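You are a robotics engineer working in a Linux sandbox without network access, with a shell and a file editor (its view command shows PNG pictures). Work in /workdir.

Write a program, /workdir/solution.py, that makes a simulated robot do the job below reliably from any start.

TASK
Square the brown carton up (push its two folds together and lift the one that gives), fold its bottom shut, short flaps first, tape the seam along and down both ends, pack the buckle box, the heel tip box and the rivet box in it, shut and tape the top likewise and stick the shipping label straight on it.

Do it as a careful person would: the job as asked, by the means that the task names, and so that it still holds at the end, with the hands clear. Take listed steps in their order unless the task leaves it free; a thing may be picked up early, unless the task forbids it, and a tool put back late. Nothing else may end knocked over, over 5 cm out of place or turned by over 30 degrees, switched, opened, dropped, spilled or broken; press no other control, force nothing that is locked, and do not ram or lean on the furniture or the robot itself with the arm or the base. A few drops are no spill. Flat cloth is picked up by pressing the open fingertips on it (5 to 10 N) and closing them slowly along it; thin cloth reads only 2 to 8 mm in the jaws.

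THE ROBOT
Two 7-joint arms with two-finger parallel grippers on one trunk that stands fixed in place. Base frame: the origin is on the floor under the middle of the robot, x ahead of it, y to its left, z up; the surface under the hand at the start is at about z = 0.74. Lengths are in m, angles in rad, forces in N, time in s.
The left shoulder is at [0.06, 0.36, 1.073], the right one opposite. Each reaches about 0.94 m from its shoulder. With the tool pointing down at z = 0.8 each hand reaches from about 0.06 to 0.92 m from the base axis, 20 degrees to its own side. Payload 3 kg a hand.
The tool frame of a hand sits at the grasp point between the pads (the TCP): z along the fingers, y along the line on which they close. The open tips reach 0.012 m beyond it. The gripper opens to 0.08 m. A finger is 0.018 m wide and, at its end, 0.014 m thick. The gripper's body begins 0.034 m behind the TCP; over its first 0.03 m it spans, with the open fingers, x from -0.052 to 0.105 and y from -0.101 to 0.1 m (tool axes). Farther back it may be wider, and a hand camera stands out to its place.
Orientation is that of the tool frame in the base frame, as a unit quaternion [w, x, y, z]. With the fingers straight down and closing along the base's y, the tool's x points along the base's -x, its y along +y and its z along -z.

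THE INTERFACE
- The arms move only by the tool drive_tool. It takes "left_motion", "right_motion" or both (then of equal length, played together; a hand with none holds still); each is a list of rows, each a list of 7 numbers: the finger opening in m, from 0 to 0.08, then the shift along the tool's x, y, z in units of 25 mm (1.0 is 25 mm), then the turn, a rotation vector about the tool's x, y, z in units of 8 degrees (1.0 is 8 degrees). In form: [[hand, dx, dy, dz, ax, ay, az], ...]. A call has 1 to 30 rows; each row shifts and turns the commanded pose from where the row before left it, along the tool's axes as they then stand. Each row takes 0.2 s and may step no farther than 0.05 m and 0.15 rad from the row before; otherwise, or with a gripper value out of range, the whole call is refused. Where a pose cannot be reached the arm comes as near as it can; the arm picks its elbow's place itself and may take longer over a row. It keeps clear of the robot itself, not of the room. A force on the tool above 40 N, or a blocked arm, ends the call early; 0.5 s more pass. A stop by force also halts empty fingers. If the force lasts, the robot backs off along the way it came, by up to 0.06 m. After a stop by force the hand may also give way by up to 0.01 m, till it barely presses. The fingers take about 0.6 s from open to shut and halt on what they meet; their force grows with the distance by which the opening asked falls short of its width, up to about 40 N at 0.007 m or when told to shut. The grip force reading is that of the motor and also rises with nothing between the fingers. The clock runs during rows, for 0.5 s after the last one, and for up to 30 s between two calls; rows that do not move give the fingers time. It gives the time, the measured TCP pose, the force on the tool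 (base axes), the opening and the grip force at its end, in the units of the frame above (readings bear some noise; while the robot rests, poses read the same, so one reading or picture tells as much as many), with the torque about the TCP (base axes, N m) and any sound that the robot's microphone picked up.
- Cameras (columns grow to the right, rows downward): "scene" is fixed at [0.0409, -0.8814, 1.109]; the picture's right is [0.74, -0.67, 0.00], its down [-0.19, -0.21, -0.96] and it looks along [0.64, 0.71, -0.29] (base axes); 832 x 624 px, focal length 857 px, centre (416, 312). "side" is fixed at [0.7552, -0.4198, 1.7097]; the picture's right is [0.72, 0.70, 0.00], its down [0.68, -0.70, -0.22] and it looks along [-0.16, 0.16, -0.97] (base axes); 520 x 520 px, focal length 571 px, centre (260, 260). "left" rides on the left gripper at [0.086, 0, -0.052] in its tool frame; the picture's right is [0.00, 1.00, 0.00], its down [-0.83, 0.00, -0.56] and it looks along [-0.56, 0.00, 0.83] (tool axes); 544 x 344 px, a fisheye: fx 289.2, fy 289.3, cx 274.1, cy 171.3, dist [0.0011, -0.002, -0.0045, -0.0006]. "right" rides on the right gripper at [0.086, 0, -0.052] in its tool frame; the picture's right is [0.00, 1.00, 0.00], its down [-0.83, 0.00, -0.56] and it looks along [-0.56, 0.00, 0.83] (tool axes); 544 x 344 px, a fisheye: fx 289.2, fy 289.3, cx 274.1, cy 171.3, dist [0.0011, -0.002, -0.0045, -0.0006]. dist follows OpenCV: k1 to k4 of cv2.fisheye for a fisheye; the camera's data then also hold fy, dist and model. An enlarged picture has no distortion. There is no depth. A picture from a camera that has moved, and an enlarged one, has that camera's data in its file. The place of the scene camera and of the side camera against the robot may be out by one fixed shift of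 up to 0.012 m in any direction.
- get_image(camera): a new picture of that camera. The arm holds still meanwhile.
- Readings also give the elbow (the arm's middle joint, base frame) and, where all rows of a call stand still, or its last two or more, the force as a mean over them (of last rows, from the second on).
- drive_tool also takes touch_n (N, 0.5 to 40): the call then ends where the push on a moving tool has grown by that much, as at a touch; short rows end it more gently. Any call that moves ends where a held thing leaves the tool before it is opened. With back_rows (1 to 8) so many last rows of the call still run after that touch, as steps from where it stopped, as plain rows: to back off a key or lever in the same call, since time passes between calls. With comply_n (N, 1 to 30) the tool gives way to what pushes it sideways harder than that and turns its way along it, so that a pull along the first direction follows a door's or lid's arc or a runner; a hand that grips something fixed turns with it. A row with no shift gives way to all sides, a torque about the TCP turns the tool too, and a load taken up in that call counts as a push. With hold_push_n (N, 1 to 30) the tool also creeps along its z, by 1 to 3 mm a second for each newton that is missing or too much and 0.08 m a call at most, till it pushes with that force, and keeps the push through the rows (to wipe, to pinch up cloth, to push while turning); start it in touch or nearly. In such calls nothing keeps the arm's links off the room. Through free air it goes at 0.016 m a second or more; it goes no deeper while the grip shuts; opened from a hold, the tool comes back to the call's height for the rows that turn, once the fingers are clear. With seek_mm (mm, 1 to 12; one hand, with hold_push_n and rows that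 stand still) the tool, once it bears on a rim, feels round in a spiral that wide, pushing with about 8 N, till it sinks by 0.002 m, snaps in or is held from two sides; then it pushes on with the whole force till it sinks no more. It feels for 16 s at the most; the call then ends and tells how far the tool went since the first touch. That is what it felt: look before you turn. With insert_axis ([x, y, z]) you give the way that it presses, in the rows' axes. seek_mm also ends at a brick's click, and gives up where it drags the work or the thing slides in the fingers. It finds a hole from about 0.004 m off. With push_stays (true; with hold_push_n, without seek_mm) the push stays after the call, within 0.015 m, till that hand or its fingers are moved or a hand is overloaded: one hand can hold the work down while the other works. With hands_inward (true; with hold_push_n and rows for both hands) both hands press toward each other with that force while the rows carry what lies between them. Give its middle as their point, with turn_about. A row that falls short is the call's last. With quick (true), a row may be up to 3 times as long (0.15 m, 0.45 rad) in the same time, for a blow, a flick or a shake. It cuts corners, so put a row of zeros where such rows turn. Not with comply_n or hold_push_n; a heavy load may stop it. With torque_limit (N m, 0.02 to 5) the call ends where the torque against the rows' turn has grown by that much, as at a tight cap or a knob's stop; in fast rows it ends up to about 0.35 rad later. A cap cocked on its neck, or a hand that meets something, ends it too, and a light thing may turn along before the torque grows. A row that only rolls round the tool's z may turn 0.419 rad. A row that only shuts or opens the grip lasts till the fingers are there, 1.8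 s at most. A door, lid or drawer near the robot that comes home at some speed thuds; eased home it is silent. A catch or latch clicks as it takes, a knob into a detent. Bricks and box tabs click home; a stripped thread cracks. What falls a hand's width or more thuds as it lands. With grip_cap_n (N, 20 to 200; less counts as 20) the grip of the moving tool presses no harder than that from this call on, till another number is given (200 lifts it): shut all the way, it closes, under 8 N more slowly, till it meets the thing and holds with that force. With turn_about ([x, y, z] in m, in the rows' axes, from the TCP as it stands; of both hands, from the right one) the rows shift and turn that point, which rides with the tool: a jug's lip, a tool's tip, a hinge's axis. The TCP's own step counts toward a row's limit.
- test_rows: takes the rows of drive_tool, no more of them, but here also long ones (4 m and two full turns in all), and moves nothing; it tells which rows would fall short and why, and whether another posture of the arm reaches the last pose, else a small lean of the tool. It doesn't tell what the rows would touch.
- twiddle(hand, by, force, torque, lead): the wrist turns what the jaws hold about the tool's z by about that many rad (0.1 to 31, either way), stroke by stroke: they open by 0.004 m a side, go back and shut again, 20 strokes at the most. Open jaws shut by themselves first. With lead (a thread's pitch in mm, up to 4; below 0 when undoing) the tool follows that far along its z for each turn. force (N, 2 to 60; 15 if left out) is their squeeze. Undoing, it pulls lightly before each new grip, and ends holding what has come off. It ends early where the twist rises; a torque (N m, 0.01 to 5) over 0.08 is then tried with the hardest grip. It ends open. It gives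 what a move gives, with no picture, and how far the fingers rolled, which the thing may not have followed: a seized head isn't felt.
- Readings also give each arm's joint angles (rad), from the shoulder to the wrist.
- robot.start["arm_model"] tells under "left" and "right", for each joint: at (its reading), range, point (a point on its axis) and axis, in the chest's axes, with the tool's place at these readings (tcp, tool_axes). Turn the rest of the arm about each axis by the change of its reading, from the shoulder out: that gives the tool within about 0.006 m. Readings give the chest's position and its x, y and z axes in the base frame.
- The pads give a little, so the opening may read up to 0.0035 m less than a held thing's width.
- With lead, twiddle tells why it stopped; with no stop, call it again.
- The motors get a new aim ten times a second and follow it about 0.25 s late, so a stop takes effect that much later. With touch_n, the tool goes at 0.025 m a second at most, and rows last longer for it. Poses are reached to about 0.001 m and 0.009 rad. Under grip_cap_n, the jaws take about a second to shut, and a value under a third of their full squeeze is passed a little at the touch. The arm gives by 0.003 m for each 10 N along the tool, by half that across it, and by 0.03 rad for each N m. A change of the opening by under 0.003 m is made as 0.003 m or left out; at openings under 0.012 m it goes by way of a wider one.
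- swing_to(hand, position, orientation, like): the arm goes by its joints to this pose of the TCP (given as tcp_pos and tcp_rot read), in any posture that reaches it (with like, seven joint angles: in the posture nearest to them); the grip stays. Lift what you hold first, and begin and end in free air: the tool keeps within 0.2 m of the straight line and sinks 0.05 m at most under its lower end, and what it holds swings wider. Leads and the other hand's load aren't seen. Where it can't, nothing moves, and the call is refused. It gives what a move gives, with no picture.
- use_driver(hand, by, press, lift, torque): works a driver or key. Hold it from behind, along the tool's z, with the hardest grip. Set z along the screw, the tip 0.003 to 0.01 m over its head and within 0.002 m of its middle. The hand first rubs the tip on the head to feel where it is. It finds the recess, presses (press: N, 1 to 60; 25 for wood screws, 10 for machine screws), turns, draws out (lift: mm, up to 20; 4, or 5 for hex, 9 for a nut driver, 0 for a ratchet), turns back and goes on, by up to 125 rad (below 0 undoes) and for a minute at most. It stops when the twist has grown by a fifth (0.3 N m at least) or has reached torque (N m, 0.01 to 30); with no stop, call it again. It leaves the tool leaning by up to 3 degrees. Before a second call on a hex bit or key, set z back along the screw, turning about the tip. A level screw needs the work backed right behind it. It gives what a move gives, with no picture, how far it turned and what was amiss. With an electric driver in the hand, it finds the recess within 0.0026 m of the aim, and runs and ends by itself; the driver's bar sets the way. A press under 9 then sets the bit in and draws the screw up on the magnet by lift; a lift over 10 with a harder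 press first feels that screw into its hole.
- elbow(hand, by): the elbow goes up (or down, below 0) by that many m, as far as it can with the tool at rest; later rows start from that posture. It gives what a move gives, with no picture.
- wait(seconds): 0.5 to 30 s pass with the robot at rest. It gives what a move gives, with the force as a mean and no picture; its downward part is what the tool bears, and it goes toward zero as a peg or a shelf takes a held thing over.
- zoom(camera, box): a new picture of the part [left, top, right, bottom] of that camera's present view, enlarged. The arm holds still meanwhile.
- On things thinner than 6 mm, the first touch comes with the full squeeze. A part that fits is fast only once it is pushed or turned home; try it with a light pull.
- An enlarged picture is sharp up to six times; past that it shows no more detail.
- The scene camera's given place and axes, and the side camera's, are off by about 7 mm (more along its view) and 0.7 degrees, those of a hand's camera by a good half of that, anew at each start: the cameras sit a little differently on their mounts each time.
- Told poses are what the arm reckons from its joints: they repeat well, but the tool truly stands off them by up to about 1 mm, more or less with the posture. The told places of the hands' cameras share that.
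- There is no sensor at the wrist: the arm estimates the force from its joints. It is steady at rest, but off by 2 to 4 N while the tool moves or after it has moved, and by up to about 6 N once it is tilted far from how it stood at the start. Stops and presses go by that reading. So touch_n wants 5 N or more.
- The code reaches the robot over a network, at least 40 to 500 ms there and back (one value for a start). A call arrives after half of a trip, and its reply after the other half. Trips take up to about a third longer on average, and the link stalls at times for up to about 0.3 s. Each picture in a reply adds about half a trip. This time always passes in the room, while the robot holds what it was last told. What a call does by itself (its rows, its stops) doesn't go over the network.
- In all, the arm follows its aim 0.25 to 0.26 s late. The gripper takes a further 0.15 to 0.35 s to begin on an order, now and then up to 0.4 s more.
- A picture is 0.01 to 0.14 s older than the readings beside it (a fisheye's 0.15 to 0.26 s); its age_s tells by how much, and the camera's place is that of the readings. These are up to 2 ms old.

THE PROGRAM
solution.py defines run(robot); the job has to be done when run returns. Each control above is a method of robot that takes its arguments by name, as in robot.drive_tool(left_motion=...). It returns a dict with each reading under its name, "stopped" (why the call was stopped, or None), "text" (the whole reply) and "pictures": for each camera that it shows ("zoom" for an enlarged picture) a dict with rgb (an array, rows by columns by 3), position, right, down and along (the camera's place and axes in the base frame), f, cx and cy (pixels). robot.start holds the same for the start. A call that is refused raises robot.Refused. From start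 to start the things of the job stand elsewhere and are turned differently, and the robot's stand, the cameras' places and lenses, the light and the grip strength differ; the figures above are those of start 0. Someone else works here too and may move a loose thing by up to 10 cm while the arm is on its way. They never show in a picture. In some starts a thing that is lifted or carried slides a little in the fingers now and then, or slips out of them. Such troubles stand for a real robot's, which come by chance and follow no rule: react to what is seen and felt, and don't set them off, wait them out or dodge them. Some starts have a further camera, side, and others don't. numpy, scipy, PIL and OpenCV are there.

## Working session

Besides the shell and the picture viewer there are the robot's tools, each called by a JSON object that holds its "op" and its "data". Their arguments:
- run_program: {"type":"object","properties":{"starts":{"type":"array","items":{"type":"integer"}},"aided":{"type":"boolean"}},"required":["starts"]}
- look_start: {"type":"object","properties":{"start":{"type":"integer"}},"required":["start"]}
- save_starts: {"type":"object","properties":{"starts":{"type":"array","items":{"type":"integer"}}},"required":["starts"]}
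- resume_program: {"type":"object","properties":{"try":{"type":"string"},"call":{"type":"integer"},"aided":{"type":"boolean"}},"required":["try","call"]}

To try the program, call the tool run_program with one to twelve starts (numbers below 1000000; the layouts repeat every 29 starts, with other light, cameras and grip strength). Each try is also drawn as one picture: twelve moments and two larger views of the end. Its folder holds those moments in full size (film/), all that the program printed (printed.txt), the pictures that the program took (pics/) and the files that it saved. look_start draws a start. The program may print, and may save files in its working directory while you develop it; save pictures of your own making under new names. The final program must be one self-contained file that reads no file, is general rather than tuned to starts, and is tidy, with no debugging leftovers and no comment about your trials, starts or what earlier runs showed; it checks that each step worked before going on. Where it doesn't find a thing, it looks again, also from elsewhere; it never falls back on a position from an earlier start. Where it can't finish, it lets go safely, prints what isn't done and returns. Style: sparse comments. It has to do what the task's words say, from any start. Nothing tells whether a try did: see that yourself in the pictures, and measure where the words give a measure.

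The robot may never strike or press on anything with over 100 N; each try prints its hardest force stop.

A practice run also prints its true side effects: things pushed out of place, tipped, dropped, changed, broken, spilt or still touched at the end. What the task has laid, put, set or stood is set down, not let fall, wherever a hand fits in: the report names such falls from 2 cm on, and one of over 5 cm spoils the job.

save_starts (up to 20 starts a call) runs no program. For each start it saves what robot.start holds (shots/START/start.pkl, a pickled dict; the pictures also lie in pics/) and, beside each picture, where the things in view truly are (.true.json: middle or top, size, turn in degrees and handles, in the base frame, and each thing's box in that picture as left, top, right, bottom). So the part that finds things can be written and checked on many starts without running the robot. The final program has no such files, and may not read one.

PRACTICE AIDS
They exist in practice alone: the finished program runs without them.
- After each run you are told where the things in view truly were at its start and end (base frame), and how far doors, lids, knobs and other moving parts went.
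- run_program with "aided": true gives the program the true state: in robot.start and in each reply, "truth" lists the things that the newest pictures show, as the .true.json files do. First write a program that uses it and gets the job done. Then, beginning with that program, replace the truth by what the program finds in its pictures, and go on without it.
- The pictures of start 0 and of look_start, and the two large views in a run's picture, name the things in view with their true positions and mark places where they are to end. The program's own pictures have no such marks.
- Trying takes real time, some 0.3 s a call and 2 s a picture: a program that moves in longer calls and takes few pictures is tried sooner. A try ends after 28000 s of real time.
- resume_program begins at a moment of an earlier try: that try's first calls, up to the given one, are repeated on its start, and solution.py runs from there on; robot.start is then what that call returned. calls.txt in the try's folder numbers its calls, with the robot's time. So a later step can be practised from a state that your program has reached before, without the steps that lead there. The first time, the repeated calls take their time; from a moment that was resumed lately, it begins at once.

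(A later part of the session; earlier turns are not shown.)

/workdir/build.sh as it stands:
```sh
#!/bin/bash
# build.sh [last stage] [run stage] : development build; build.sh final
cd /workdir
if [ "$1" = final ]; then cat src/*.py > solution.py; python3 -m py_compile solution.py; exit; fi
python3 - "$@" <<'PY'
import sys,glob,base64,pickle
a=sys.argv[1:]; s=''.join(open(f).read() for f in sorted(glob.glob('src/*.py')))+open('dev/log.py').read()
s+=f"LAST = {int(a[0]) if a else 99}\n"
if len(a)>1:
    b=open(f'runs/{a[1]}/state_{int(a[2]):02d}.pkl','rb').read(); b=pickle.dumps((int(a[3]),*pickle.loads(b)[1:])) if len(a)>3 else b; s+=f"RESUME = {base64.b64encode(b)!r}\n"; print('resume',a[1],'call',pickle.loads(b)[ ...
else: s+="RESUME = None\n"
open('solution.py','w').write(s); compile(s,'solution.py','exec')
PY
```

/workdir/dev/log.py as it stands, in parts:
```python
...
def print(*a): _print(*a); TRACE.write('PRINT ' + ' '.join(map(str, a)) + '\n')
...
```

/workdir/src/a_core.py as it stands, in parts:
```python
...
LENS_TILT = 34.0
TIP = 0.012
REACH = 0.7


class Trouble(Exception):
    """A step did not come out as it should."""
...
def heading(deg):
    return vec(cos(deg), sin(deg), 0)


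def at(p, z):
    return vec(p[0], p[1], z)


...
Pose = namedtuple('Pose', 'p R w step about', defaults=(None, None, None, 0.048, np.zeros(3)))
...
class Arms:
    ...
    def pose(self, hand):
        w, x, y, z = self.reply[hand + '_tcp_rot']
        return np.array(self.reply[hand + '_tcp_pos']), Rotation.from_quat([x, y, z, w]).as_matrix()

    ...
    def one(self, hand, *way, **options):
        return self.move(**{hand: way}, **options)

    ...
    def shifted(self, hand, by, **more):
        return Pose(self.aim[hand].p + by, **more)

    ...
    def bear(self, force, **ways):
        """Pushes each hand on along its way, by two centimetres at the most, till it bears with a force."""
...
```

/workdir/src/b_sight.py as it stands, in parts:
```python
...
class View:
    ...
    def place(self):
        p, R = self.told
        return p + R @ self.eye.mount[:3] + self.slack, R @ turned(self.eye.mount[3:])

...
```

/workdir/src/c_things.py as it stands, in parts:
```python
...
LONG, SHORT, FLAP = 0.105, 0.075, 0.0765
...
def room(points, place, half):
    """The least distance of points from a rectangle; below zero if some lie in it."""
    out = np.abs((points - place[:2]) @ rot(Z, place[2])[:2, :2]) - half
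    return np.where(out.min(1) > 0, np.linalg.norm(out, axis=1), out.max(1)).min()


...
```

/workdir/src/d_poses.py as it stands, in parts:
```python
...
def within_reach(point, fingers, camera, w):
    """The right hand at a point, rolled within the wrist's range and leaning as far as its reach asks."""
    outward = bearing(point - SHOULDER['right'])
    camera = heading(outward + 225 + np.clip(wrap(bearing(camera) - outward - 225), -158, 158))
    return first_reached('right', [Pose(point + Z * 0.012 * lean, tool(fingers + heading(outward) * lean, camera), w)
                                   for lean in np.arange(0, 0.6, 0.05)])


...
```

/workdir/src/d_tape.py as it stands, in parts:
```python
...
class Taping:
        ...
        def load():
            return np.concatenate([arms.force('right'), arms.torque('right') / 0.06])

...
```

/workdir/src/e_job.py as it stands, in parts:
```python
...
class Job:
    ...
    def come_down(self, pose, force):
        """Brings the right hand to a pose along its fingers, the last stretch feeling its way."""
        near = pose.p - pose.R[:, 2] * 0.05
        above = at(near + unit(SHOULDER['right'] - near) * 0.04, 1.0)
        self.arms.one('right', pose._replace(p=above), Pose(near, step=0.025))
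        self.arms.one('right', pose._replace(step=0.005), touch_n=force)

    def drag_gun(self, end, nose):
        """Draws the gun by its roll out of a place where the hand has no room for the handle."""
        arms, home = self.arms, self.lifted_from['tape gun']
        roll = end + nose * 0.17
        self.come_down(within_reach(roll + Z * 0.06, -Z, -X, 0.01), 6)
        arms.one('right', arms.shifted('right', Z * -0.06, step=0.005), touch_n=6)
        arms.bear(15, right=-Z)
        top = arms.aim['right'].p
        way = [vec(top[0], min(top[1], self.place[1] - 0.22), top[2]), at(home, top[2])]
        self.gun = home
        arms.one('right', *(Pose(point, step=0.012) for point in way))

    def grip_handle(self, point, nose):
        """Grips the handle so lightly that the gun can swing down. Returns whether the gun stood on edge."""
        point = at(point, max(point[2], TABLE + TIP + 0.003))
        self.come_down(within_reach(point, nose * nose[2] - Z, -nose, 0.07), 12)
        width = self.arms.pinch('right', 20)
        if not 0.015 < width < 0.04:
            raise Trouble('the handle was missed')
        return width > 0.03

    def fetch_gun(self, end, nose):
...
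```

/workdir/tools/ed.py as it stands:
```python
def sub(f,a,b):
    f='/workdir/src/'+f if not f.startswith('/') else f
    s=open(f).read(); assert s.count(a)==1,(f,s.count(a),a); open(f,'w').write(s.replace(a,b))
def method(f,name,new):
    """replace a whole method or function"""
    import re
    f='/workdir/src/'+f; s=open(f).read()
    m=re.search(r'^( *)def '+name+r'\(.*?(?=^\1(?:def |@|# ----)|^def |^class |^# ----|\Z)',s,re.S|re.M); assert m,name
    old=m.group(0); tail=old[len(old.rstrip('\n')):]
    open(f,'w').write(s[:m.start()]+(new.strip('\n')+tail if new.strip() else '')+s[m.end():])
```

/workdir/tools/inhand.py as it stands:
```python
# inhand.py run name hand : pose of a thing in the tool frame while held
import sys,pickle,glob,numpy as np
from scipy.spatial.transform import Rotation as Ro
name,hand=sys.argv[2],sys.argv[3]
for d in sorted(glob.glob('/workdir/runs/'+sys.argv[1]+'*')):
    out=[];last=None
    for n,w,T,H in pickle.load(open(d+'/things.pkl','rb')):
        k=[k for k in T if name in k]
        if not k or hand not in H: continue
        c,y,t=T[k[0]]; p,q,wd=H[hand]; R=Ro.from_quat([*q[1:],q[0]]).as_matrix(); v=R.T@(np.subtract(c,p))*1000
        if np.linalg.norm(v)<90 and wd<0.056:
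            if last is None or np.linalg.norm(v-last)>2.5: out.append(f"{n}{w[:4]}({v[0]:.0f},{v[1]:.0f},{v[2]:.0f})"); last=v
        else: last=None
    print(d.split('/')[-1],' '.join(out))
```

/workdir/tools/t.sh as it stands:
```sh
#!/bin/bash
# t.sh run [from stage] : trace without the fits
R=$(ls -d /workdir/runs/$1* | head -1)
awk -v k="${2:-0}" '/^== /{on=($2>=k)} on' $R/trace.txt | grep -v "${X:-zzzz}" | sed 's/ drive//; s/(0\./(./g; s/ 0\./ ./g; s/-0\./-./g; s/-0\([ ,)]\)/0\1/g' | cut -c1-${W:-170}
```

```bash
cd /workdir; W=170 tools/t.sh 081_start106 4 | head -40; python3 tools/inhand.py 081 'tape gun' right; W=150 tools/t.sh 078_start35 | grep -A22 straighten | head -60
```

```text
== 4 tape_shut after call 108
109 272s find_carton:1524 L(.536 -.038 1.117) F(0 0 2) w80.0 R(.537 -.301 1.118) F(1 0 1) w79.8 C(.599 -.244 .864) y13 t90 w89 B:87,87,47,38 T:0,,1,1
   fit fit_carton (.5836 -.1694) (12.6 89.1 48.2 85.9 38.7 80.0) m0.96
112 276s hold_shut:1622 L(.526 -.183 1.028) F(0 0 1) w80.0 R(.469 -.499 1.080) F(2 -2 0) w79.8 C(.599 -.244 .864) y13 t90 w89 B:87,87,47,38 T:0,,1,1
113 280s hold_shut:1623 L(.526 -.184 .926) F(-1 -1 12) w33.0 C(.602 -.250 .864) y14 t90 w90 B:90,90,90,90 T:0,,1,1
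114 283s find:1068 L(.526 -.184 .926) F(-1 -1 12) w33.2 R(.592 -.558 1.000) F(0 -1 2) w79.8 C(.602 -.250 .864) y14 t90 w90 B:90,90,90,90 T:0,,1,1
   fit find (.6700 -.5753) (13.4) m0.82
116 286s pick:1081 L(.526 -.184 .926) F(-1 -1 12) w33.4 R(.627 -.604 .899) F(1 -1 2) w79.8 C(.602 -.250 .864) y14 t90 w90 B:90,90,90,90 T:0,,,1
   fit pick (.6712 -.5754) (13.1) m0.91
118 288s pick:1085 L(.526 -.184 .926) F(-2 0 14) w33.4 R(.628 -.604 .800) F(2 -2 1) w59.8 C(.602 -.249 .864) y14 t90 w90 B:90,90,90,90 T:0,,,1
119 290s pick:1086 L(.526 -.184 .926) F(-1 -1 13) w33.4 R(.628 -.603 .769) F(1 -1 3) w59.8 C(.602 -.250 .864) y14 t90 w90 B:90,90,90,90 T:0,,,1
120 292s pick:1087 L(.526 -.184 .926) F(-1 -1 12) w33.4 R(.628 -.603 .769) F(-1 0 4) w22.1 C(.602 -.250 .864) y14 t90 w90 B:90,90,90,90 T:0,,,1
121 293s pick:1087 L(.526 -.184 .926) F(-2 -1 12) w33.4 R(.628 -.603 .769) F(1 -1 4) w22.1 C(.602 -.250 .864) y14 t90 w90 B:90,90,90,90 T:0,,,1
122 295s pick:1090 L(.526 -.184 .926) F(-2 -1 13) w33.4 R(.628 -.602 .798) F(1 -1 -3) w22.1 C(.602 -.250 .864) y14 t90 w90 B:90,90,90,90 T:0,,,1
123 296s bear:240 L(.526 -.184 .926) F(-2 -1 16) w33.4 C(.602 -.250 .864) y14 t90 w90 B:90,90,90,90 T:0,,,1
124 303s straighten:890 L(.527 -.184 .926) F(-2 -1 15) w33.4 R(.753 -.345 1.056) F(3 -2 0) w22.1 T-.24 G21 C(.602 -.250 .864) y14 t90 w90 B:90,90,90,90 T:0,,,1
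125 306s straighten:890 L(.527 -.184 .926) F(-2 0 16) w33.4 R(.734 -.257 1.055) F(2 -2 -3) w22.1 T-.04 G20 C(.602 -.250 .864) y14 t90 w90 B:90,90,90,90 T:0,,,1
126 308s far_end:901 L(.526 -.184 .929) F(0 -1 6) w34.0 R(.769 -.198 1.071) F(3 -2 2) w0.0 T-.17 G16 C(.603 -.249 .864) y14 t90 w89 B:90,90,87,87 T:0,,1,1 STOP row 6 (rig
PRINT Trying again: a held thing slipped out
127 310s release:1233 L(.527 -.185 .932) F(0 0 6) w53.1 R(.769 -.199 1.071) F(3 -2 1) w19.9 C(.602 -.248 .864) y14 t90 w89 B:89,89,84,83 T:0,,1,2
128 312s release:1235 L(.526 -.184 .956) F(0 1 0) w54.0 R(.776 -.228 1.070) F(2 -1 1) w19.9 C(.601 -.247 .864) y14 t90 w89 B:88,88,61,59 T:0,,1,2
129 313s rise:1003 L(.527 -.185 1.047) F(1 2 1) w53.6 C(.601 -.247 .864) y14 t90 w89 B:88,88,52,53 T:0,,1,2
130 314s rise:1003 L(.527 -.184 1.076) F(0 0 0) w53.6 C(.601 -.247 .864) y14 t90 w89 B:88,88,52,53 T:0,1,,
131 318s find_handle:1112 L(.470 .381 1.078) F(0 -1 0) w53.6 C(.601 -.247 .864) y14 t90 w89 B:88,88,52,53 T:,1,1,
132 321s find_handle:1117 R(.671 -.087 1.089) F(1 -2 2) w80.0 C(.601 -.247 .864) y14 t90 w89 B:88,88,52,53 T:,1,,2
134 325s find_handle:1117 R(.708 -.198 1.116) F(0 -2 1) w80.0 C(.601 -.247 .864) y14 t90 w89 B:88,88,52,53 T:,1,1,
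136 327s find_handle:1117 R(.615 -.259 1.079) F(1 -1 2) w80.0 C(.601 -.247 .864) y14 t90 w89 B:88,88,52,53 T:0,1,1,
138 331s find_handle:1117 R(.726 -.279 1.108) F(1 -1 3) w80.0 C(.601 -.247 .864) y14 t90 w89 B:88,88,52,53 T:,1,1,
   fit return_gun (.7850 -.1722) (-116.9) m0.72
140 337s come_down:1131 R(.776 -.182 .897) F(-1 -2 2) w10.5 C(.601 -.247 .864) y14 t90 w89 B:88,88,59,52 T:,1,1,2
141 339s come_down:1132 R(.776 -.181 .866) F(1 -3 4) w10.5 C(.602 -.248 .864) y14 t90 w89 B:,89,86,52 T:,1,2,1 STOP row 9 (right hand): the force on the tool changed by a
142 341s drag_gun:1139 R(.776 -.182 .864) F(-2 -1 6) w10.5 C(.602 -.248 .864) y13 t90 w89 B:,90,88,52 T:,1,2,1 STOP row 3 (right hand): the force on the tool changed by a
143 342s bear:240 R(.776 -.182 .861) F(-1 0 8) w10.5 C(.602 -.248 .864) y13 t90 w89 B:,90,90,52 T:,1,2,1
144 343s bear:240 R(.776 -.182 .860) F(-1 -1 12) w10.5 C(.602 -.249 .864) y13 t90 w89 B:,90,90,52 T:,1,2,0
145 344s bear:240 R(.776 -.182 .860) F(-1 -1 13) w10.5 C(.603 -.249 .865) y13 t90 w89 B:,90,90,52 T:,1,2,0
146 345s bear:240 R(.776 -.182 .860) F(-1 -1 13) w10.5 C(.603 -.249 .865) y13 t90 w89 B:,90,90,52 T:,1,3,0
147 346s bear:240 R(.777 -.182 .859) F(-1 -1 16) w10.5 C(.603 -.248 .865) y13 t90 w89 B:,90,90,52 T:,1,3,0
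148 353s drag_gun:1144 R(.708 -.513 .850) F(1 -1 2) w10.5 C(.560 -.253 .742) y42 t0 w90 B:87,87,51,52 T:1,,,-0
149 355s drag_gun:1144 R(.674 -.575 .848) F(3 -1 2) w10.5 C(.560 -.253 .742) y42 t0 w90 B:87,87,51,52 T:1,,,-0
150 357s rise:1003 R(.668 -.576 1.076) F(1 -1 0) w10.5 C(.560 -.253 .742) y42 t0 w90 B:87,87,51,52 T:,,,
081_start104 16pick(-45,18,0) 128pick(-45,17,-1) 331pick(-46,18,-0)
081_start106 120pick(-44,18,0) 122pick(-44,17,7) 124stra(-40,17,16) 125stra(-45,17,-1) 177come(1,13,45) 178drag(1,13,40)
081_start109 16pick(-42,17,0) 129pick(-45,17,-0) 134stra(-47,18,-1) 167cut:(-48,15,-2) 171put_(-46,17,0) 331pick(-44,17,1)
118 246s straighten:842 L(.525 -.181 .926) F(-1 -1 14) w33.5 R(.758 -.345 1.097) F(0 0 -4) w21.9 T0.13 G21 C(.603 -.246 .864) y15 t90 w90 B:90,90,90,9
119 250s straighten:842 L(.525 -.181 .926) F(-1 0 15) w33.8 R(.733 -.248 1.056) F(-1 1 -4) w21.9 T0.21 G21 C(.603 -.246 .864) y15 t90 w90 B:90,90,90,9
120 256s far_end:853 L(.525 -.181 .926) F(0 -2 15) w33.8 R(.692 -.138 1.058) F(2 2 -4) w21.9 T0.28 G21 C(.603 -.246 .864) y15 t90 w90 B:90,90,90,90 T:
121 258s feel:827 L(.525 -.181 .926) F(0 -2 15) w33.8 R(.691 -.138 1.057) F(1 0 -4) w21.9 T0.25 G21 C(.603 -.246 .864) y15 t90 w90 B:90,90,90,90 T:0,,
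122 259s feel:831 L(.525 -.181 .926) F(0 -2 15) w33.8 R(.687 -.138 1.057) F(1 1 -4) w21.9 T0.27 G21 C(.603 -.246 .864) y15 t90 w90 B:90,90,90,90 T:0,,
123 261s feel:831 L(.525 -.181 .926) F(0 -2 15) w33.8 R(.686 -.139 1.057) F(1 1 -6) w21.9 T0.27 G21 C(.603 -.246 .864) y15 t90 w90 B:90,90,90,90 T:0,,
124 262s feel:831 L(.525 -.181 .926) F(0 -2 15) w33.8 R(.684 -.139 1.057) F(2 1 -4) w21.9 T0.04 G21 C(.603 -.246 .864) y15 t90 w90 B:90,90,90,90 T:0,,
125 263s feel:831 L(.525 -.181 .926) F(0 -2 15) w33.8 R(.683 -.140 1.057) F(3 2 -5) w21.9 T-.35 G21 C(.603 -.246 .864) y15 t90 w90 B:90,90,90,90 T:0,,
126 268s far_end:858 L(.525 -.181 .926) F(0 -2 15) w33.8 R(.684 -.139 1.116) F(0 2 -5) w21.9 T0.29 G21 C(.603 -.246 .864) y15 t90 w90 B:90,90,90,90 T:
127 270s onto_seam:868 L(.525 -.181 .926) F(0 -1 15) w33.8 R(.691 -.138 1.128) F(-1 -1 -6) w21.9 T0.21 G21 C(.603 -.246 .864) y15 t90 w90 B:90,90,90,9
128 271s feel:827 L(.525 -.181 .926) F(0 -2 15) w33.8 R(.691 -.138 1.126) F(0 0 -3) w21.9 T0.17 G21 C(.603 -.246 .864) y15 t90 w90 B:90,90,90,90 T:0,,
129 273s feel:831 L(.525 -.181 .926) F(0 -2 15) w33.8 R(.691 -.137 1.122) F(-1 1 -2) w21.9 T0.15 G21 C(.603 -.246 .864) y15 t90 w90 B:90,90,90,90 T:0,
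130 274s feel:831 L(.525 -.181 .926) F(0 -2 15) w33.8 R(.691 -.137 1.120) F(-1 0 -3) w21.9 T0.23 G21 C(.603 -.246 .864) y15 t90 w90 B:90,90,90,90 T:0,
131 276s feel:831 L(.525 -.181 .926) F(0 -2 15) w33.8 R(.691 -.137 1.120) F(0 0 3) w21.9 T0.23 G20 C(.603 -.246 .864) y15 t90 w90 B:90,90,90,90 T:0,,,
132 277s onto_seam:870 L(.525 -.181 .926) F(0 -2 15) w33.8 R(.693 -.137 1.108) F(1 1 5) w21.9 T0.59 G21 C(.603 -.246 .864) y15 t90 w90 B:90,90,90,90 T
133 280s run:898 L(.475 .015 .997) F(1 -1 -1) w34.3 C(.603 -.245 .864) y15 t90 w90 B:90,90,90,90 T:,,,1
134 286s run:899 R(.553 -.173 1.119) F(2 0 5) w21.9 T-.09 G21 C(.603 -.245 .864) y15 t90 w90 B:90,90,90,90 T:,,,1 SOUND heard: rip, rip, rip
135 293s run:899 R(.412 -.209 1.088) F(0 2 2) w22.1 T-.26 G21 C(.603 -.245 .864) y15 t90 w90 B:90,90,90,90 T:,,,1 SOUND heard: rip, rip, rip
136 295s run:899 R(.379 -.219 1.073) F(-1 0 3) w22.1 T-.42 G21 C(.603 -.245 .864) y15 t90 w90 B:90,90,90,90 T:,,,1 SOUND heard: rip
137 298s run:901 L(.580 -.119 .929) F(0 -2 9) w0.0 C(.603 -.245 .864) y15 t90 w90 B:90,90,90,90 T:,0,,1
138 298s bear:233 L(.580 -.119 .928) F(-1 -2 14) w0.0 C(.603 -.246 .864) y15 t90 w90 B:90,90,90,90 T:,0,,0
139 299s bear:233 L(.581 -.120 .928) F(-1 -1 20) w0.0 C(.603 -.247 .864) y15 t90 w90 B:90,90,90,90 T:,0,,-0
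140 305s near_end:878 L(.581 -.120 .928) F(0 -2 19) w0.0 R(.281 -.243 .967) F(0 2 -5) w22.1 T0.43 G21 C(.603 -.247 .864) y15 t90 w90 B:90,90,90,90 T:,
141 306s feel:827 L(.581 -.120 .928) F(-1 -2 19) w0.0 R(.283 -.242 .967) F(-1 0 -3) w22.1 T0.38 G21 C(.603 -.247 .864) y15 t90 w90 B:90,90,90,90 T:,0,
```

```bash
cd /workdir; cat src/c_things.py
```

```text
# ---------------------------------------------------------------- the things

BOARD, INSET = 0.0035, 0.0025
LONG, SHORT, FLAP = 0.105, 0.075, 0.0765
HINGE = {'long': 0.048, 'short': 0.044}
TOP = HINGE['long'] + BOARD / 2
FLAT = np.array([LONG + SHORT, HINGE['long'] + FLAP])
ON_FLAPS, ON_BOTTOM, ON_END = TABLE + 0.1243, TABLE + 0.0503, TABLE + LONG + BOARD
BOXES = {'buckle box': (0.1, 0.052, 0.036), 'heel tip box': (0.11, 0.048, 0.038), 'rivet box': (0.07, 0.045, 0.032)}
TRAY = (0.24, 0.15, 0.008)
LABEL, LABEL_LEVEL = (0.09, 0.06, 0.0004), TABLE + 0.075
FEEDER = (0.118, 0.12, 0.075)
GUN_LEVEL = TABLE + 0.029
HANDLE, HANDLE_HALF = vec(-0.0908, -0.0176, 0), (0.0627, 0.0105, 0.015)
HUB, ROLLER, GRIP = vec(0.033, 0.009, 0.024), vec(0.1405, -0.0505, 0), vec(-0.047, -0.0176, 0)
BUTT = HANDLE - HANDLE_HALF[0] * X
CARTON_SPREAD = (0.05, 0.05, 20, 2, 10, 10, 10, 10)
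ROLLER_RADIUS, TAB = 0.012, 0.047


def brown(v):
    return np.minimum(ramp(v.warm, 0.04, 0.17), ramp(v.sunny, 0.06, 0.22))


def tan(v):
    return brown(v) * ramp(v.light, -0.75, -0.55)


def red(v):
    return ramp(v.warm, 0.3, 0.55) * ramp(v.sunny, 0.4, 0.25)


def amber(v):
    return ramp(v.warm, 0.22, 0.36) * ramp(v.sunny, 0.4, 0.55)


def slate(v):
    return ramp(v.light, -0.45, -0.7) * ramp(np.abs(v.warm) + np.abs(v.sunny), 0.45, 0.3) * ramp(v.warm, 0.16, 0.1)


def paper(v):
    return ramp(v.light, -0.7, -0.35)


def white(v):
    return ramp(v.light, 0.05, 0.2)


def bare(v):
    return 1 - brown(v)


def paint(name, v):
    if name == 'buckle box':
        return ramp(v.sunny, -0.08, -0.25) * ramp(v.warm, 0.0, -0.1)
    if name == 'heel tip box':
        return ramp(v.warm, -0.1, -0.3) * ramp(v.sunny, 0.0, 0.12)
    return ramp(v.sunny - v.warm, 0.15, 0.4) * ramp(v.warm, -0.1, -0.03)


def tray_colour(v):
    dark_brown = np.minimum(ramp(v.warm, 0.05, 0.17), ramp(v.light, -0.42, -0.6))
    return np.max([dark_brown] + [0.7 * paint(name, v) for name in BOXES] + [0.7 * white(v)], axis=0)


def goods(v):
    return np.max([bare(v) * ramp(v.light, -0.6, -0.4)] + [paint(name, v) for name in BOXES], axis=0)


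def carton(opening=90.0, lower=(0, 0, 0, 0), upper=(0, 0, 0, 0)):
    """Walls and flaps about the carton's middle, with its long side along x and its flaps' angles in turn."""
    side = SHORT * heading(opening)
    corners = [-LONG * X - side, LONG * X - side, LONG * X + side, -LONG * X + side]
    solids = []
    for k, kind in enumerate(('long', 'short') * 2):
        a, b = corners[k], corners[(k + 1) % 4]
        along, half = unit(b - a), np.linalg.norm(b - a) / 2
        out = np.cross(along, Z)
        middle = (a + b + out * BOARD) / 2
        solids.append(block(middle, (half, BOARD / 2, HINGE[kind]), np.column_stack([along, out, Z])))
        for up, angle in ((-Z, lower[k]), (Z, upper[k])):
            flap = up * cos(angle) - out * sin(angle)
            solids.append(block(middle + up * HINGE[kind] + flap * FLAP / 2, (half - INSET, FLAP / 2, BOARD / 2),
                                np.column_stack([along, flap, np.cross(along, flap)])))
    return solids


def tube(values):
    """The carton lying on a long wall: x, y and yaw of its middle, and how far it is opened."""
    x, y, yaw, opening = values
    return placed(carton(opening), vec(x, y, TABLE + BOARD + SHORT * sin(opening)), rot(Z, yaw) @ rot(X, 90))


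def flat(values):
    return tube([*values, 2.0])


def standing(level, lower=0):
    """The carton with its middle at a level: x, y, yaw, shear, and the angles of its upper flaps."""
    def shape(values):
        return placed(carton(values[3], [lower] * 4, values[4:]), at(values, level), rot(Z, values[2]))
    return shape


def on_end(values):
    """The carton with its bottom shut, standing on a short wall: x, y and the direction that its bottom faces."""
    return placed(carton(upper=[90] * 4), at(values, ON_END), rot(Z, values[2]) @ rot(Y, 90))


def slab(size, base):
    def shape(values):
        return [block(vec(*values[:2], base + size[2] / 2), np.array(size) / 2, rot(Z, values[2]))]
    return shape


def gun(values):
    """The tape gun's red handle and hub as it lies on the table."""
    hub = np.array([HUB + 0.0365 * heading(a) for a in range(0, 360, 20)])
    return placed([block(HANDLE, HANDLE_HALF), hub], vec(*values[:2], GUN_LEVEL), rot(Z, values[2]))


def handle_in(views, ends):
    """Which of some points is the free end of the gun's handle, and its direction: red runs from there to the roll."""
    reds = [cv2.GaussianBlur(red(v), (0, 0), 5) for v in views]
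    bodies = [np.maximum(red(v), amber(v)) for v in views]
    rolls = [cv2.blur(body, (61, 61)) for body in bodies]

    def shown(images, points):
        values = [sample(image.astype(np.float32), view.pixels(points)) for view, image in zip(views, images)]
        return np.mean(values, axis=(0, 2))

    found = []
    for yaw in range(0, 360, 10):
        for pitch in (-50, -35, -22, -10, 0, 10, 22):
            nose = heading(yaw) * cos(pitch) + Z * sin(pitch)
            bar, behind, roll = (ends[:, None] + np.outer(places, nose)
                                 for places in ((0.012, 0.03, 0.05, 0.072), (-0.003, -0.012), (HUB[0] - BUTT[0],)))
            score = shown(reds, bar) - 0.5 * shown(bodies, behind) + 0.4 * shown(rolls, roll) - abs(pitch) / 2000
            found.append((score.max(), ends[score.argmax()], nose))
    return max(found, key=lambda candidate: candidate[0])[1:]


def rim(place, half, offset=(0, 0)):
    """Points round a rectangle on the table."""
    line = np.linspace(-1, 1, 15)
    square = [(a, b) for a in line for b in (-1, 1)] + [(b, a) for a in line for b in (-1, 1)]
    return place[:2] + (np.array(square) * half[:2] + offset) @ rot(Z, place[2])[:2, :2].T


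def feeder_rim(place):
    return rim(place, (0.075, 0.06), (-0.015, 0))


def gun_rim(place):
    return np.vstack([rim(place, (0.05, 0.05), HUB[:2]), rim(place, HANDLE_HALF, HANDLE[:2]),
                      rim(place, (0.03, 0.015), (0.123, -0.045))])


def cleared(things, place, half, margin):
    """The place nearest to a given one at which a rectangle keeps a margin from things."""
    line = np.arange(-0.05, 0.051, 0.005)
    nudges = sorted((vec(x, y, 0) for x in line for y in line), key=np.linalg.norm)
    return place + max(nudges, key=lambda nudge: min(room(things, place + nudge, half), margin))


def room(points, place, half):
    """The least distance of points from a rectangle; below zero if some lie in it."""
    out = np.abs((points - place[:2]) @ rot(Z, place[2])[:2, :2]) - half
    return np.where(out.min(1) > 0, np.linalg.norm(out, axis=1), out.max(1)).min()


class TapeGun:
    """How the tape gun is told and gripped."""
    name, force, width, yaws = 'tape gun', 200, 0.022, range(-180, 180, 10)
    shape, colour = staticmethod(gun), staticmethod(red)

    @staticmethod
    def certainty(view, found):
        return found.match - 0.55

    @staticmethod
    def grip(place):
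        return Pose(at(place, GUN_LEVEL) + rot(Z, place[2]) @ GRIP, rot(Z, place[2]) @ DOWN, 0.06)


class Box:
    """How a box is told and gripped, as it lies flat or, after a slip, on its side."""
    force, yaws = 20, range(0, 180, 10)

    def __init__(self, name, on_side, hand, tray, feeder):
        self.name, self.on_side, self.hand, self.tray, self.feeder = name, on_side, hand, tray, feeder
        self.size = np.array(BOXES[name])[[0, 2, 1] if on_side else [0, 1, 2]]
        self.width = self.size[1]

    def base(self, place):
        return TABLE + TRAY[2] * (room(np.array([place[:2]]), self.tray, np.array(TRAY[:2]) / 2) < 0)

    def shape(self, place):
        return slab(self.size, self.base(place))(place)

    def colour(self, view):
        return np.maximum(paint(self.name, view), 0.7 * white(view))

    def certainty(self, view, found):
        """Above zero for a top that has the box's paint round a label, or all over and with a very close fit."""
        top = self.base(found.values) + self.size[2]
        rims = (np.insert(rim(found.values, self.size / 2 - inset), 2, top, 1) for inset in (0.0025, 0.014))
        frame, middle = (view.mean(paint(self.name, view), points) for points in rims)
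        if frame - middle > 0.35 and not self.on_side:
            return found.match - 0.55
        return found.match - 0.8 if frame > 0.35 and middle > 0.35 else -1

    def grip(self, place):
        """Across its top, the camera on the side that suits the wrist, leaning clear of the feeder."""
        middle = bearing(at(place, 0) - SHOULDER[self.hand]) - 20 * SIDE[self.hand]
        R = rot(Z, middle + wrap(place[2] - middle, 180)) @ DOWN
        p = at(place, self.base(place) + self.size[2] - 0.003)
        if room(feeder_rim(self.feeder), place, (0.021, 0.102)) < 0.012:
            toward = R[:, 1] * np.sign(R[:, 1] @ (at(self.feeder, 0) - p))
            R, p = rot(np.cross(toward, Z), 7) @ R, at(p, max(p[2], LABEL_LEVEL - 0.035))
        return Pose(p, R, min(self.width + 0.03, 0.08))
```

```bash
cd /workdir; cat tools/ed.py; python3 - <<'EOF'
import pickle
k,n,st,aim=pickle.load(open('/workdir/runs/081_start106/state_04.pkl','rb'))
print({a:b for a,b in st.items() if a not in('fixtures','eyes')})
EOF
python3 - <<'EOF'
import json,glob
for f in sorted(glob.glob('/workdir/shots/*/pics/*scene*.true.json'))[:3]:
    print(f); d=json.load(open(f)); 
    for t in (d if isinstance(d,list) else d.get('things',d)): 
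        if 'carton' not in str(t)[:40]: print('  ',str(t)[:200])
EOF
```

```text
def sub(f,a,b):
    f='/workdir/src/'+f if not f.startswith('/') else f
    s=open(f).read(); assert s.count(a)==1,(f,s.count(a),a); open(f,'w').write(s.replace(a,b))
def method(f,name,new):
    """replace a whole method or function"""
    import re
    f='/workdir/src/'+f; s=open(f).read()
    m=re.search(r'^( *)def '+name+r'\(.*?(?=^\1(?:def |@|# ----)|^def |^class |^# ----|\Z)',s,re.S|re.M); assert m,name
    old=m.group(0); tail=old[len(old.rstrip('\n')):]
    open(f,'w').write(s[:m.start()]+(new.strip('\n')+tail if new.strip() else '')+s[m.end():])
{'level': 0.8643, 'lower': 0, 'flaps': (40, 85), 'has_gun': False, 'lifted_from': {}, 'edge': np.float64(0.4420000000000002), 'place': array([ 0.58364611, -0.16928854, 12.57528217]), 'tray': array([ 0.62627816,  0.14513555, 73.35736876]), 'feeder': array([0.83098448, 0.0495569 , 4.49613976]), 'gun': array([ 0.66658014, -0.57068159, 13.85849545])}
/workdir/shots/0/pics/000_scene.true.json
   {'name': 'buckle box', 'centre': [0.436, 0.031, 0.766], 'size': [0.1, 0.052, 0.036], 'yaw': 101.0, 'tilt': 0, 'foot_top_z': [0.748, 0.784], 'box': [98, 318, 191, 376]}
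   {'name': 'heel tip box', 'centre': [0.522, 0.048, 0.767], 'size': [0.11, 0.048, 0.038], 'yaw': 101.0, 'tilt': 0, 'foot_top_z': [0.748, 0.786], 'box': [160, 299, 250, 354]}
   {'name': 'rivet box', 'centre': [0.604, 0.064, 0.764], 'size': [0.07, 0.045, 0.032], 'yaw': 101.0, 'tilt': 0, 'foot_top_z': [0.748, 0.78], 'box': [224, 292, 287, 333]}
   {'name': 'shipping label', 'centre': [0.722, -0.034, 0.815], 'size': [0.06, 0.09, 0.0], 'yaw': -91.0, 'tilt': 0, 'foot_top_z': [0.814, 0.816], 'box': [331, 263, 413, 285]}
   {'name': 'order board', 'centre': [0.521, 0.038, 0.744], 'size': [0.24, 0.15, 0.008], 'yaw': 11.0, 'tilt': 0, 'foot_top_z': [0.74, 0.748], 'box': [87, 321, 321, 392]}
/workdir/shots/1/pics/000_scene.true.json
   {'name': 'buckle box', 'centre': [0.441, -0.003, 0.766], 'size': [0.1, 0.052, 0.036], 'yaw': 143.0, 'tilt': 0, 'foot_top_z': [0.748, 0.784], 'box': [359, 446, 415, 527]}
   {'name': 'heel tip box', 'centre': [0.494, 0.066, 0.767], 'size': [0.11, 0.048, 0.038], 'yaw': 143.0, 'tilt': 0, 'foot_top_z': [0.748, 0.786]}
   {'name': 'rivet box', 'centre': [0.545, 0.133, 0.764], 'size': [0.07, 0.045, 0.032], 'yaw': 143.0, 'tilt': 0, 'foot_top_z': [0.748, 0.78]}
   {'name': 'shipping label', 'centre': [0.678, 0.031, 0.815], 'size': [0.06, 0.09, 0.0], 'yaw': -88.0, 'tilt': 0, 'foot_top_z': [0.814, 0.816], 'box': [198, 376, 274, 429]}
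   {'name': 'order board', 'centre': [0.5, 0.058, 0.744], 'size': [0.24, 0.15, 0.008], 'yaw': 53.0, 'tilt': 0, 'foot_top_z': [0.74, 0.748], 'box': [285, 428, 424, 573]}
   {'name': 'label feeder', 'centre': [0.716, 0.032, 0.777], 'size': [0.12, 0.118, 0.075], 'yaw': -88.0, 'tilt': 0, 'foot_top_z': [0.74, 0.815], 'box': [158, 343, 273, 435]}
/workdir/shots/10/pics/000_scene.true.json
   {'name': 'buckle box', 'centre': [0.514, -0.026, 0.766], 'size': [0.1, 0.052, 0.036], 'yaw': -170.0, 'tilt': 0, 'foot_top_z': [0.748, 0.784], 'box': [187, 326, 286, 385]}
   {'name': 'heel tip box', 'centre': [0.499, 0.06, 0.767], 'size': [0.11, 0.048, 0.038], 'yaw': -170.0, 'tilt': 0, 'foot_top_z': [0.748, 0.786], 'box': [130, 314, 231, 372]}
   {'name': 'rivet box', 'centre': [0.484, 0.143, 0.764], 'size': [0.07, 0.045, 0.032], 'yaw': -170.0, 'tilt': 0, 'foot_top_z': [0.748, 0.78], 'box': [97, 314, 169, 356]}
   {'name': 'shipping label', 'centre': [0.682, -0.01, 0.815], 'size': [0.06, 0.09, 0.0], 'yaw': -90.0, 'tilt': 0, 'foot_top_z': [0.814, 0.816], 'box': [296, 277, 381, 295]}
   {'name': 'order board', 'centre': [0.509, 0.059, 0.744], 'size': [0.24, 0.15, 0.008], 'yaw': 100.0, 'tilt': 0, 'foot_top_z': [0.74, 0.748], 'box': [73, 349, 312, 397]}
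   {'name': 'label feeder', 'centre': [0.72, -0.01, 0.777], 'size': [0.12, 0.118, 0.075], 'yaw': -90.0, 'tilt': 0, 'foot_top_z': [0.74, 0.815], 'box': [301, 270, 426, 353]}
```

View /workdir/runs/080_start106/film.png

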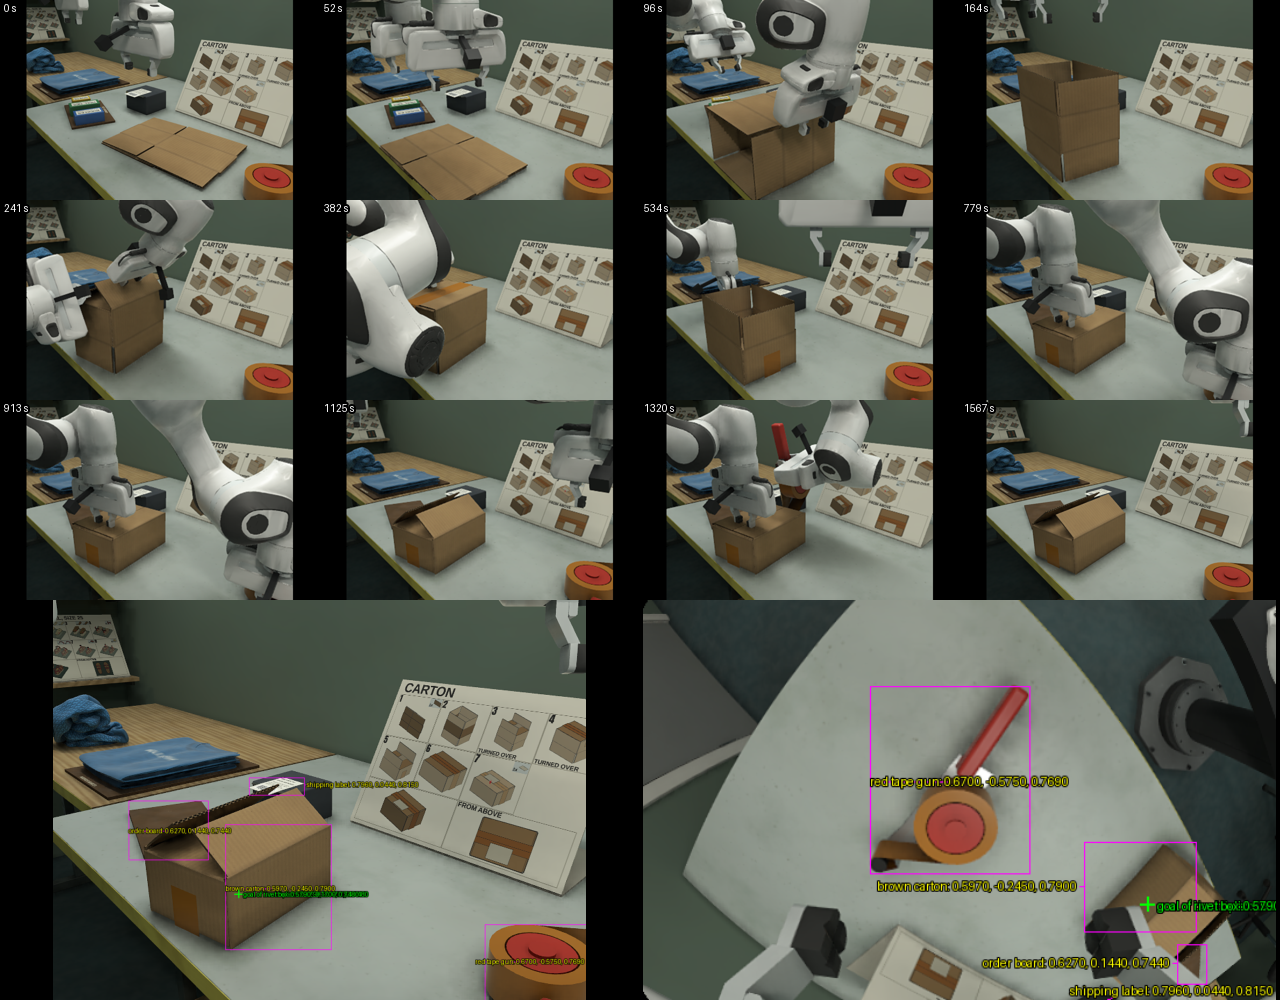

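```bash
cd /workdir; python3 - <<'EOF'
exec(open('tools/ed.py').read())
method('e_job.py','drag_gun','''
    def drag_gun(self, end, nose):
        """Draws the gun by its roll out of a place where the hand has no room for the handle."""
        arms, home = self.arms, self.lifted_from['tape gun']
        roll = end + nose * 0.17
        aside = Y * min(0, self.place[1] - 0.22 - roll[1])

        def clearance(pose):
            swept = np.vstack([pose.p + HAND_RIM @ pose.R.T + aside * f for f in np.linspace(0, 1, 12)])[:, :2]
            return min(room(swept, self.place, (LONG, SHORT)), self.edge + 0.47 - swept[:, 0].max(), 0.03)

        above = max((within_reach(roll + Z * 0.06, -Z, heading(180 + turn), 0.01)
                     for turn in sorted(range(-180, 180, 15), key=abs)), key=clearance)
        self.come_down(above, 6)
        if arms.aim['right'].p[2] > above.p[2] + 0.02:
            raise Trouble('the hand found no way down to the tape gun')
        arms.one('right', arms.shifted('right', Z * -0.06, step=0.005), touch_n=6)
        arms.bear(15, right=-Z)
        top, self.gun = arms.aim['right'].p, home
        arms.one('right', Pose(top + aside, step=0.012), Pose(at(home, top[2]), step=0.012))
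''')
sub('a_core.py','''TIP = 0.012
''','''TIP = 0.012
HAND_RIM = np.array([[x, y * side, -0.06] for x, y in ((0.113, 0.015), (0.021, 0.102), (-0.021, 0.102), (-0.053, 0.016))
                     for side in (-1, 1)])
''')
EOF
./build.sh 10 081_start106 4; awk 'length>120' src/*.py
```

```text
resume 081_start106 call 108
```

{"op": "resume_program", "data": {"try": "081_start106", "call": 108, "aided": true}}

```text
start 106: the program ran to its end; ended at 1224 s after 409 calls; force stops 0; side effects: ct gun on the floor; picture: runs/082_start106/film.png
truly, at the start (base frame, m): brown carton middle [0.687, -0.181, 0.742], turned -80.0 degrees; buckle box middle [0.593, 0.065, 0.766], turned 163.0 degrees; brown carton inside top [0.646, -0.189, 0.818], turned -80.0 degrees; heel tip box middle [0.618, 0.149, 0.767], turned 163.0 degrees; rivet box middle [0.642, 0.229, 0.764], turned 163.0 degrees; shipping label middle [0.796, 0.044, 0.815], turned -85.0 degrees; brown carton front bottom flap middle [0.602, -0.196, 0.742], turned to 0.0 degrees (shut 90.0, open 0.0); brown carton back bottom flap middle [0.628, -0.344, 0.751], turned to 0.0 degrees (shut 90.0, open 0.0); brown carton left bottom flap middle [0.601, -0.166, 0.748], turned to 0.0 degrees (shut 90.0, open 0.0); brown carton right bottom flap middle [0.637, -0.373, 0.744], turned to -0.0 degrees (shut 90.0, open 0.0); brown carton back wall middle [0.713, -0.329, 0.751], turned to 178.0 degrees (shut 90.0, open 0.0); brown carton left wall middle [0.682, -0.152, 0.748], turned to 2.0 degrees (shut 90.0, open 0.0); brown carton right wall middle [0.718, -0.359, 0.744], turned to 2.0 degrees (shut 90.0, open 0.0); brown carton left top flap middle [0.764, -0.138, 0.748], turned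 to 0.0 degrees (shut 90.0, open 0.0); brown carton front top flap middle [0.773, -0.167, 0.742], turned to 0.0 degrees (shut 90.0, open 0.0); brown carton back top flap middle [0.798, -0.315, 0.751], turned to 0.0 degrees (shut 90.0, open 0.0)
truly, at the end (base frame, m): brown carton middle [0.565, -0.282, 0.864], turned 4.0 degrees; buckle box middle [0.593, 0.065, 0.766], turned 163.0 degrees; brown carton inside top [0.559, -0.205, 0.906], turned 4.0 degrees; heel tip box middle [0.618, 0.149, 0.767], turned 163.0 degrees; rivet box middle [0.642, 0.229, 0.764], turned 163.0 degrees; shipping label middle [0.796, 0.044, 0.815], turned -85.0 degrees; brown carton back bottom flap middle [0.557, -0.167, 0.912], turned to 90.3 degrees (shut 90.0, open 0.0); brown carton left bottom flap middle [0.491, -0.211, 0.908], turned to 90.0 degrees (shut 90.0, open 0.0); brown carton right bottom flap middle [0.628, -0.2, 0.908], turned to 90.0 degrees (shut 90.0, open 0.0); brown carton front bottom flap middle [0.562, -0.244, 0.912], turned to 90.2 degrees (shut 90.0, open 0.0); brown carton back wall middle [0.554, -0.129, 0.864], turned to 90.2 degrees (shut 90.0, open 0.0); brown carton left wall middle [0.453, -0.213, 0.864], turned to 89.8 degrees (shut 90.0, open 0.0); brown carton right wall middle [0.666, -0.197, 0.864], turned to 89.8 degrees (shut 90.0, open 0.0); brown carton back top flap middle [0.554, -0.13, 0.778], turned to 1.4 degrees (shut 90.0, open 0.0); brown carton left top flap middle [0.453, -0.213, 0.782], turned to 0.0 degrees (shut 90.0, open 0.0); brown carton front top flap middle [0.565, -0.281, 0.778], turned to 1.4 degrees (shut 90.0, open 0.0)
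truly, parts that move: brown carton front bottom flap turns from 90 (shut) to 0 (open) degrees: 0 at the start, -0.3 to 90.3 on the way, 90.2 at the end; brown carton back bottom flap turns from 90 (shut) to 0 (open) degrees: 0 at the start, -2.1 to 90.3 on the way, 90.3 at the end; brown carton left bottom flap turns from 90 (shut) to 0 (open) degrees: 0 at the start, 0 to 108.3 on the way, 90 at the end; brown carton right bottom flap turns from 90 (shut) to 0 (open) degrees: -0 at the start, -0 to 113.6 on the way, 90 at the end; brown carton back wall turns from 90 (shut) to 0 (open) degrees: 178 at the start, 45.9 to 178 on the way, 90.2 at the end; brown carton left wall turns from 90 (shut) to 0 (open) degrees: 2 at the start, 2 to 134.1 on the way, 89.8 at the end; brown carton right wall turns from 90 (shut) to 0 (open) degrees: 2 at the start, 2 to 134.1 on the way, 89.8 at the end; brown carton left top flap turns from 90 (shut) to 0 (open) degrees: 0 at the start, 0 to 0 on the way, 0 at the end
Trying again: a held thing slipped out
Trying again: the tape did not take on the far end
Trying again: the tape did not take on the far end
Trying again: a held thing slipped out
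Trying again: an arm fell short
Trying again: an arm fell short
FAILED 4 tape_shut: Trouble('the tape gun was not found') at tape_shut:1670 return_gun:1195 find_handle:1127
```

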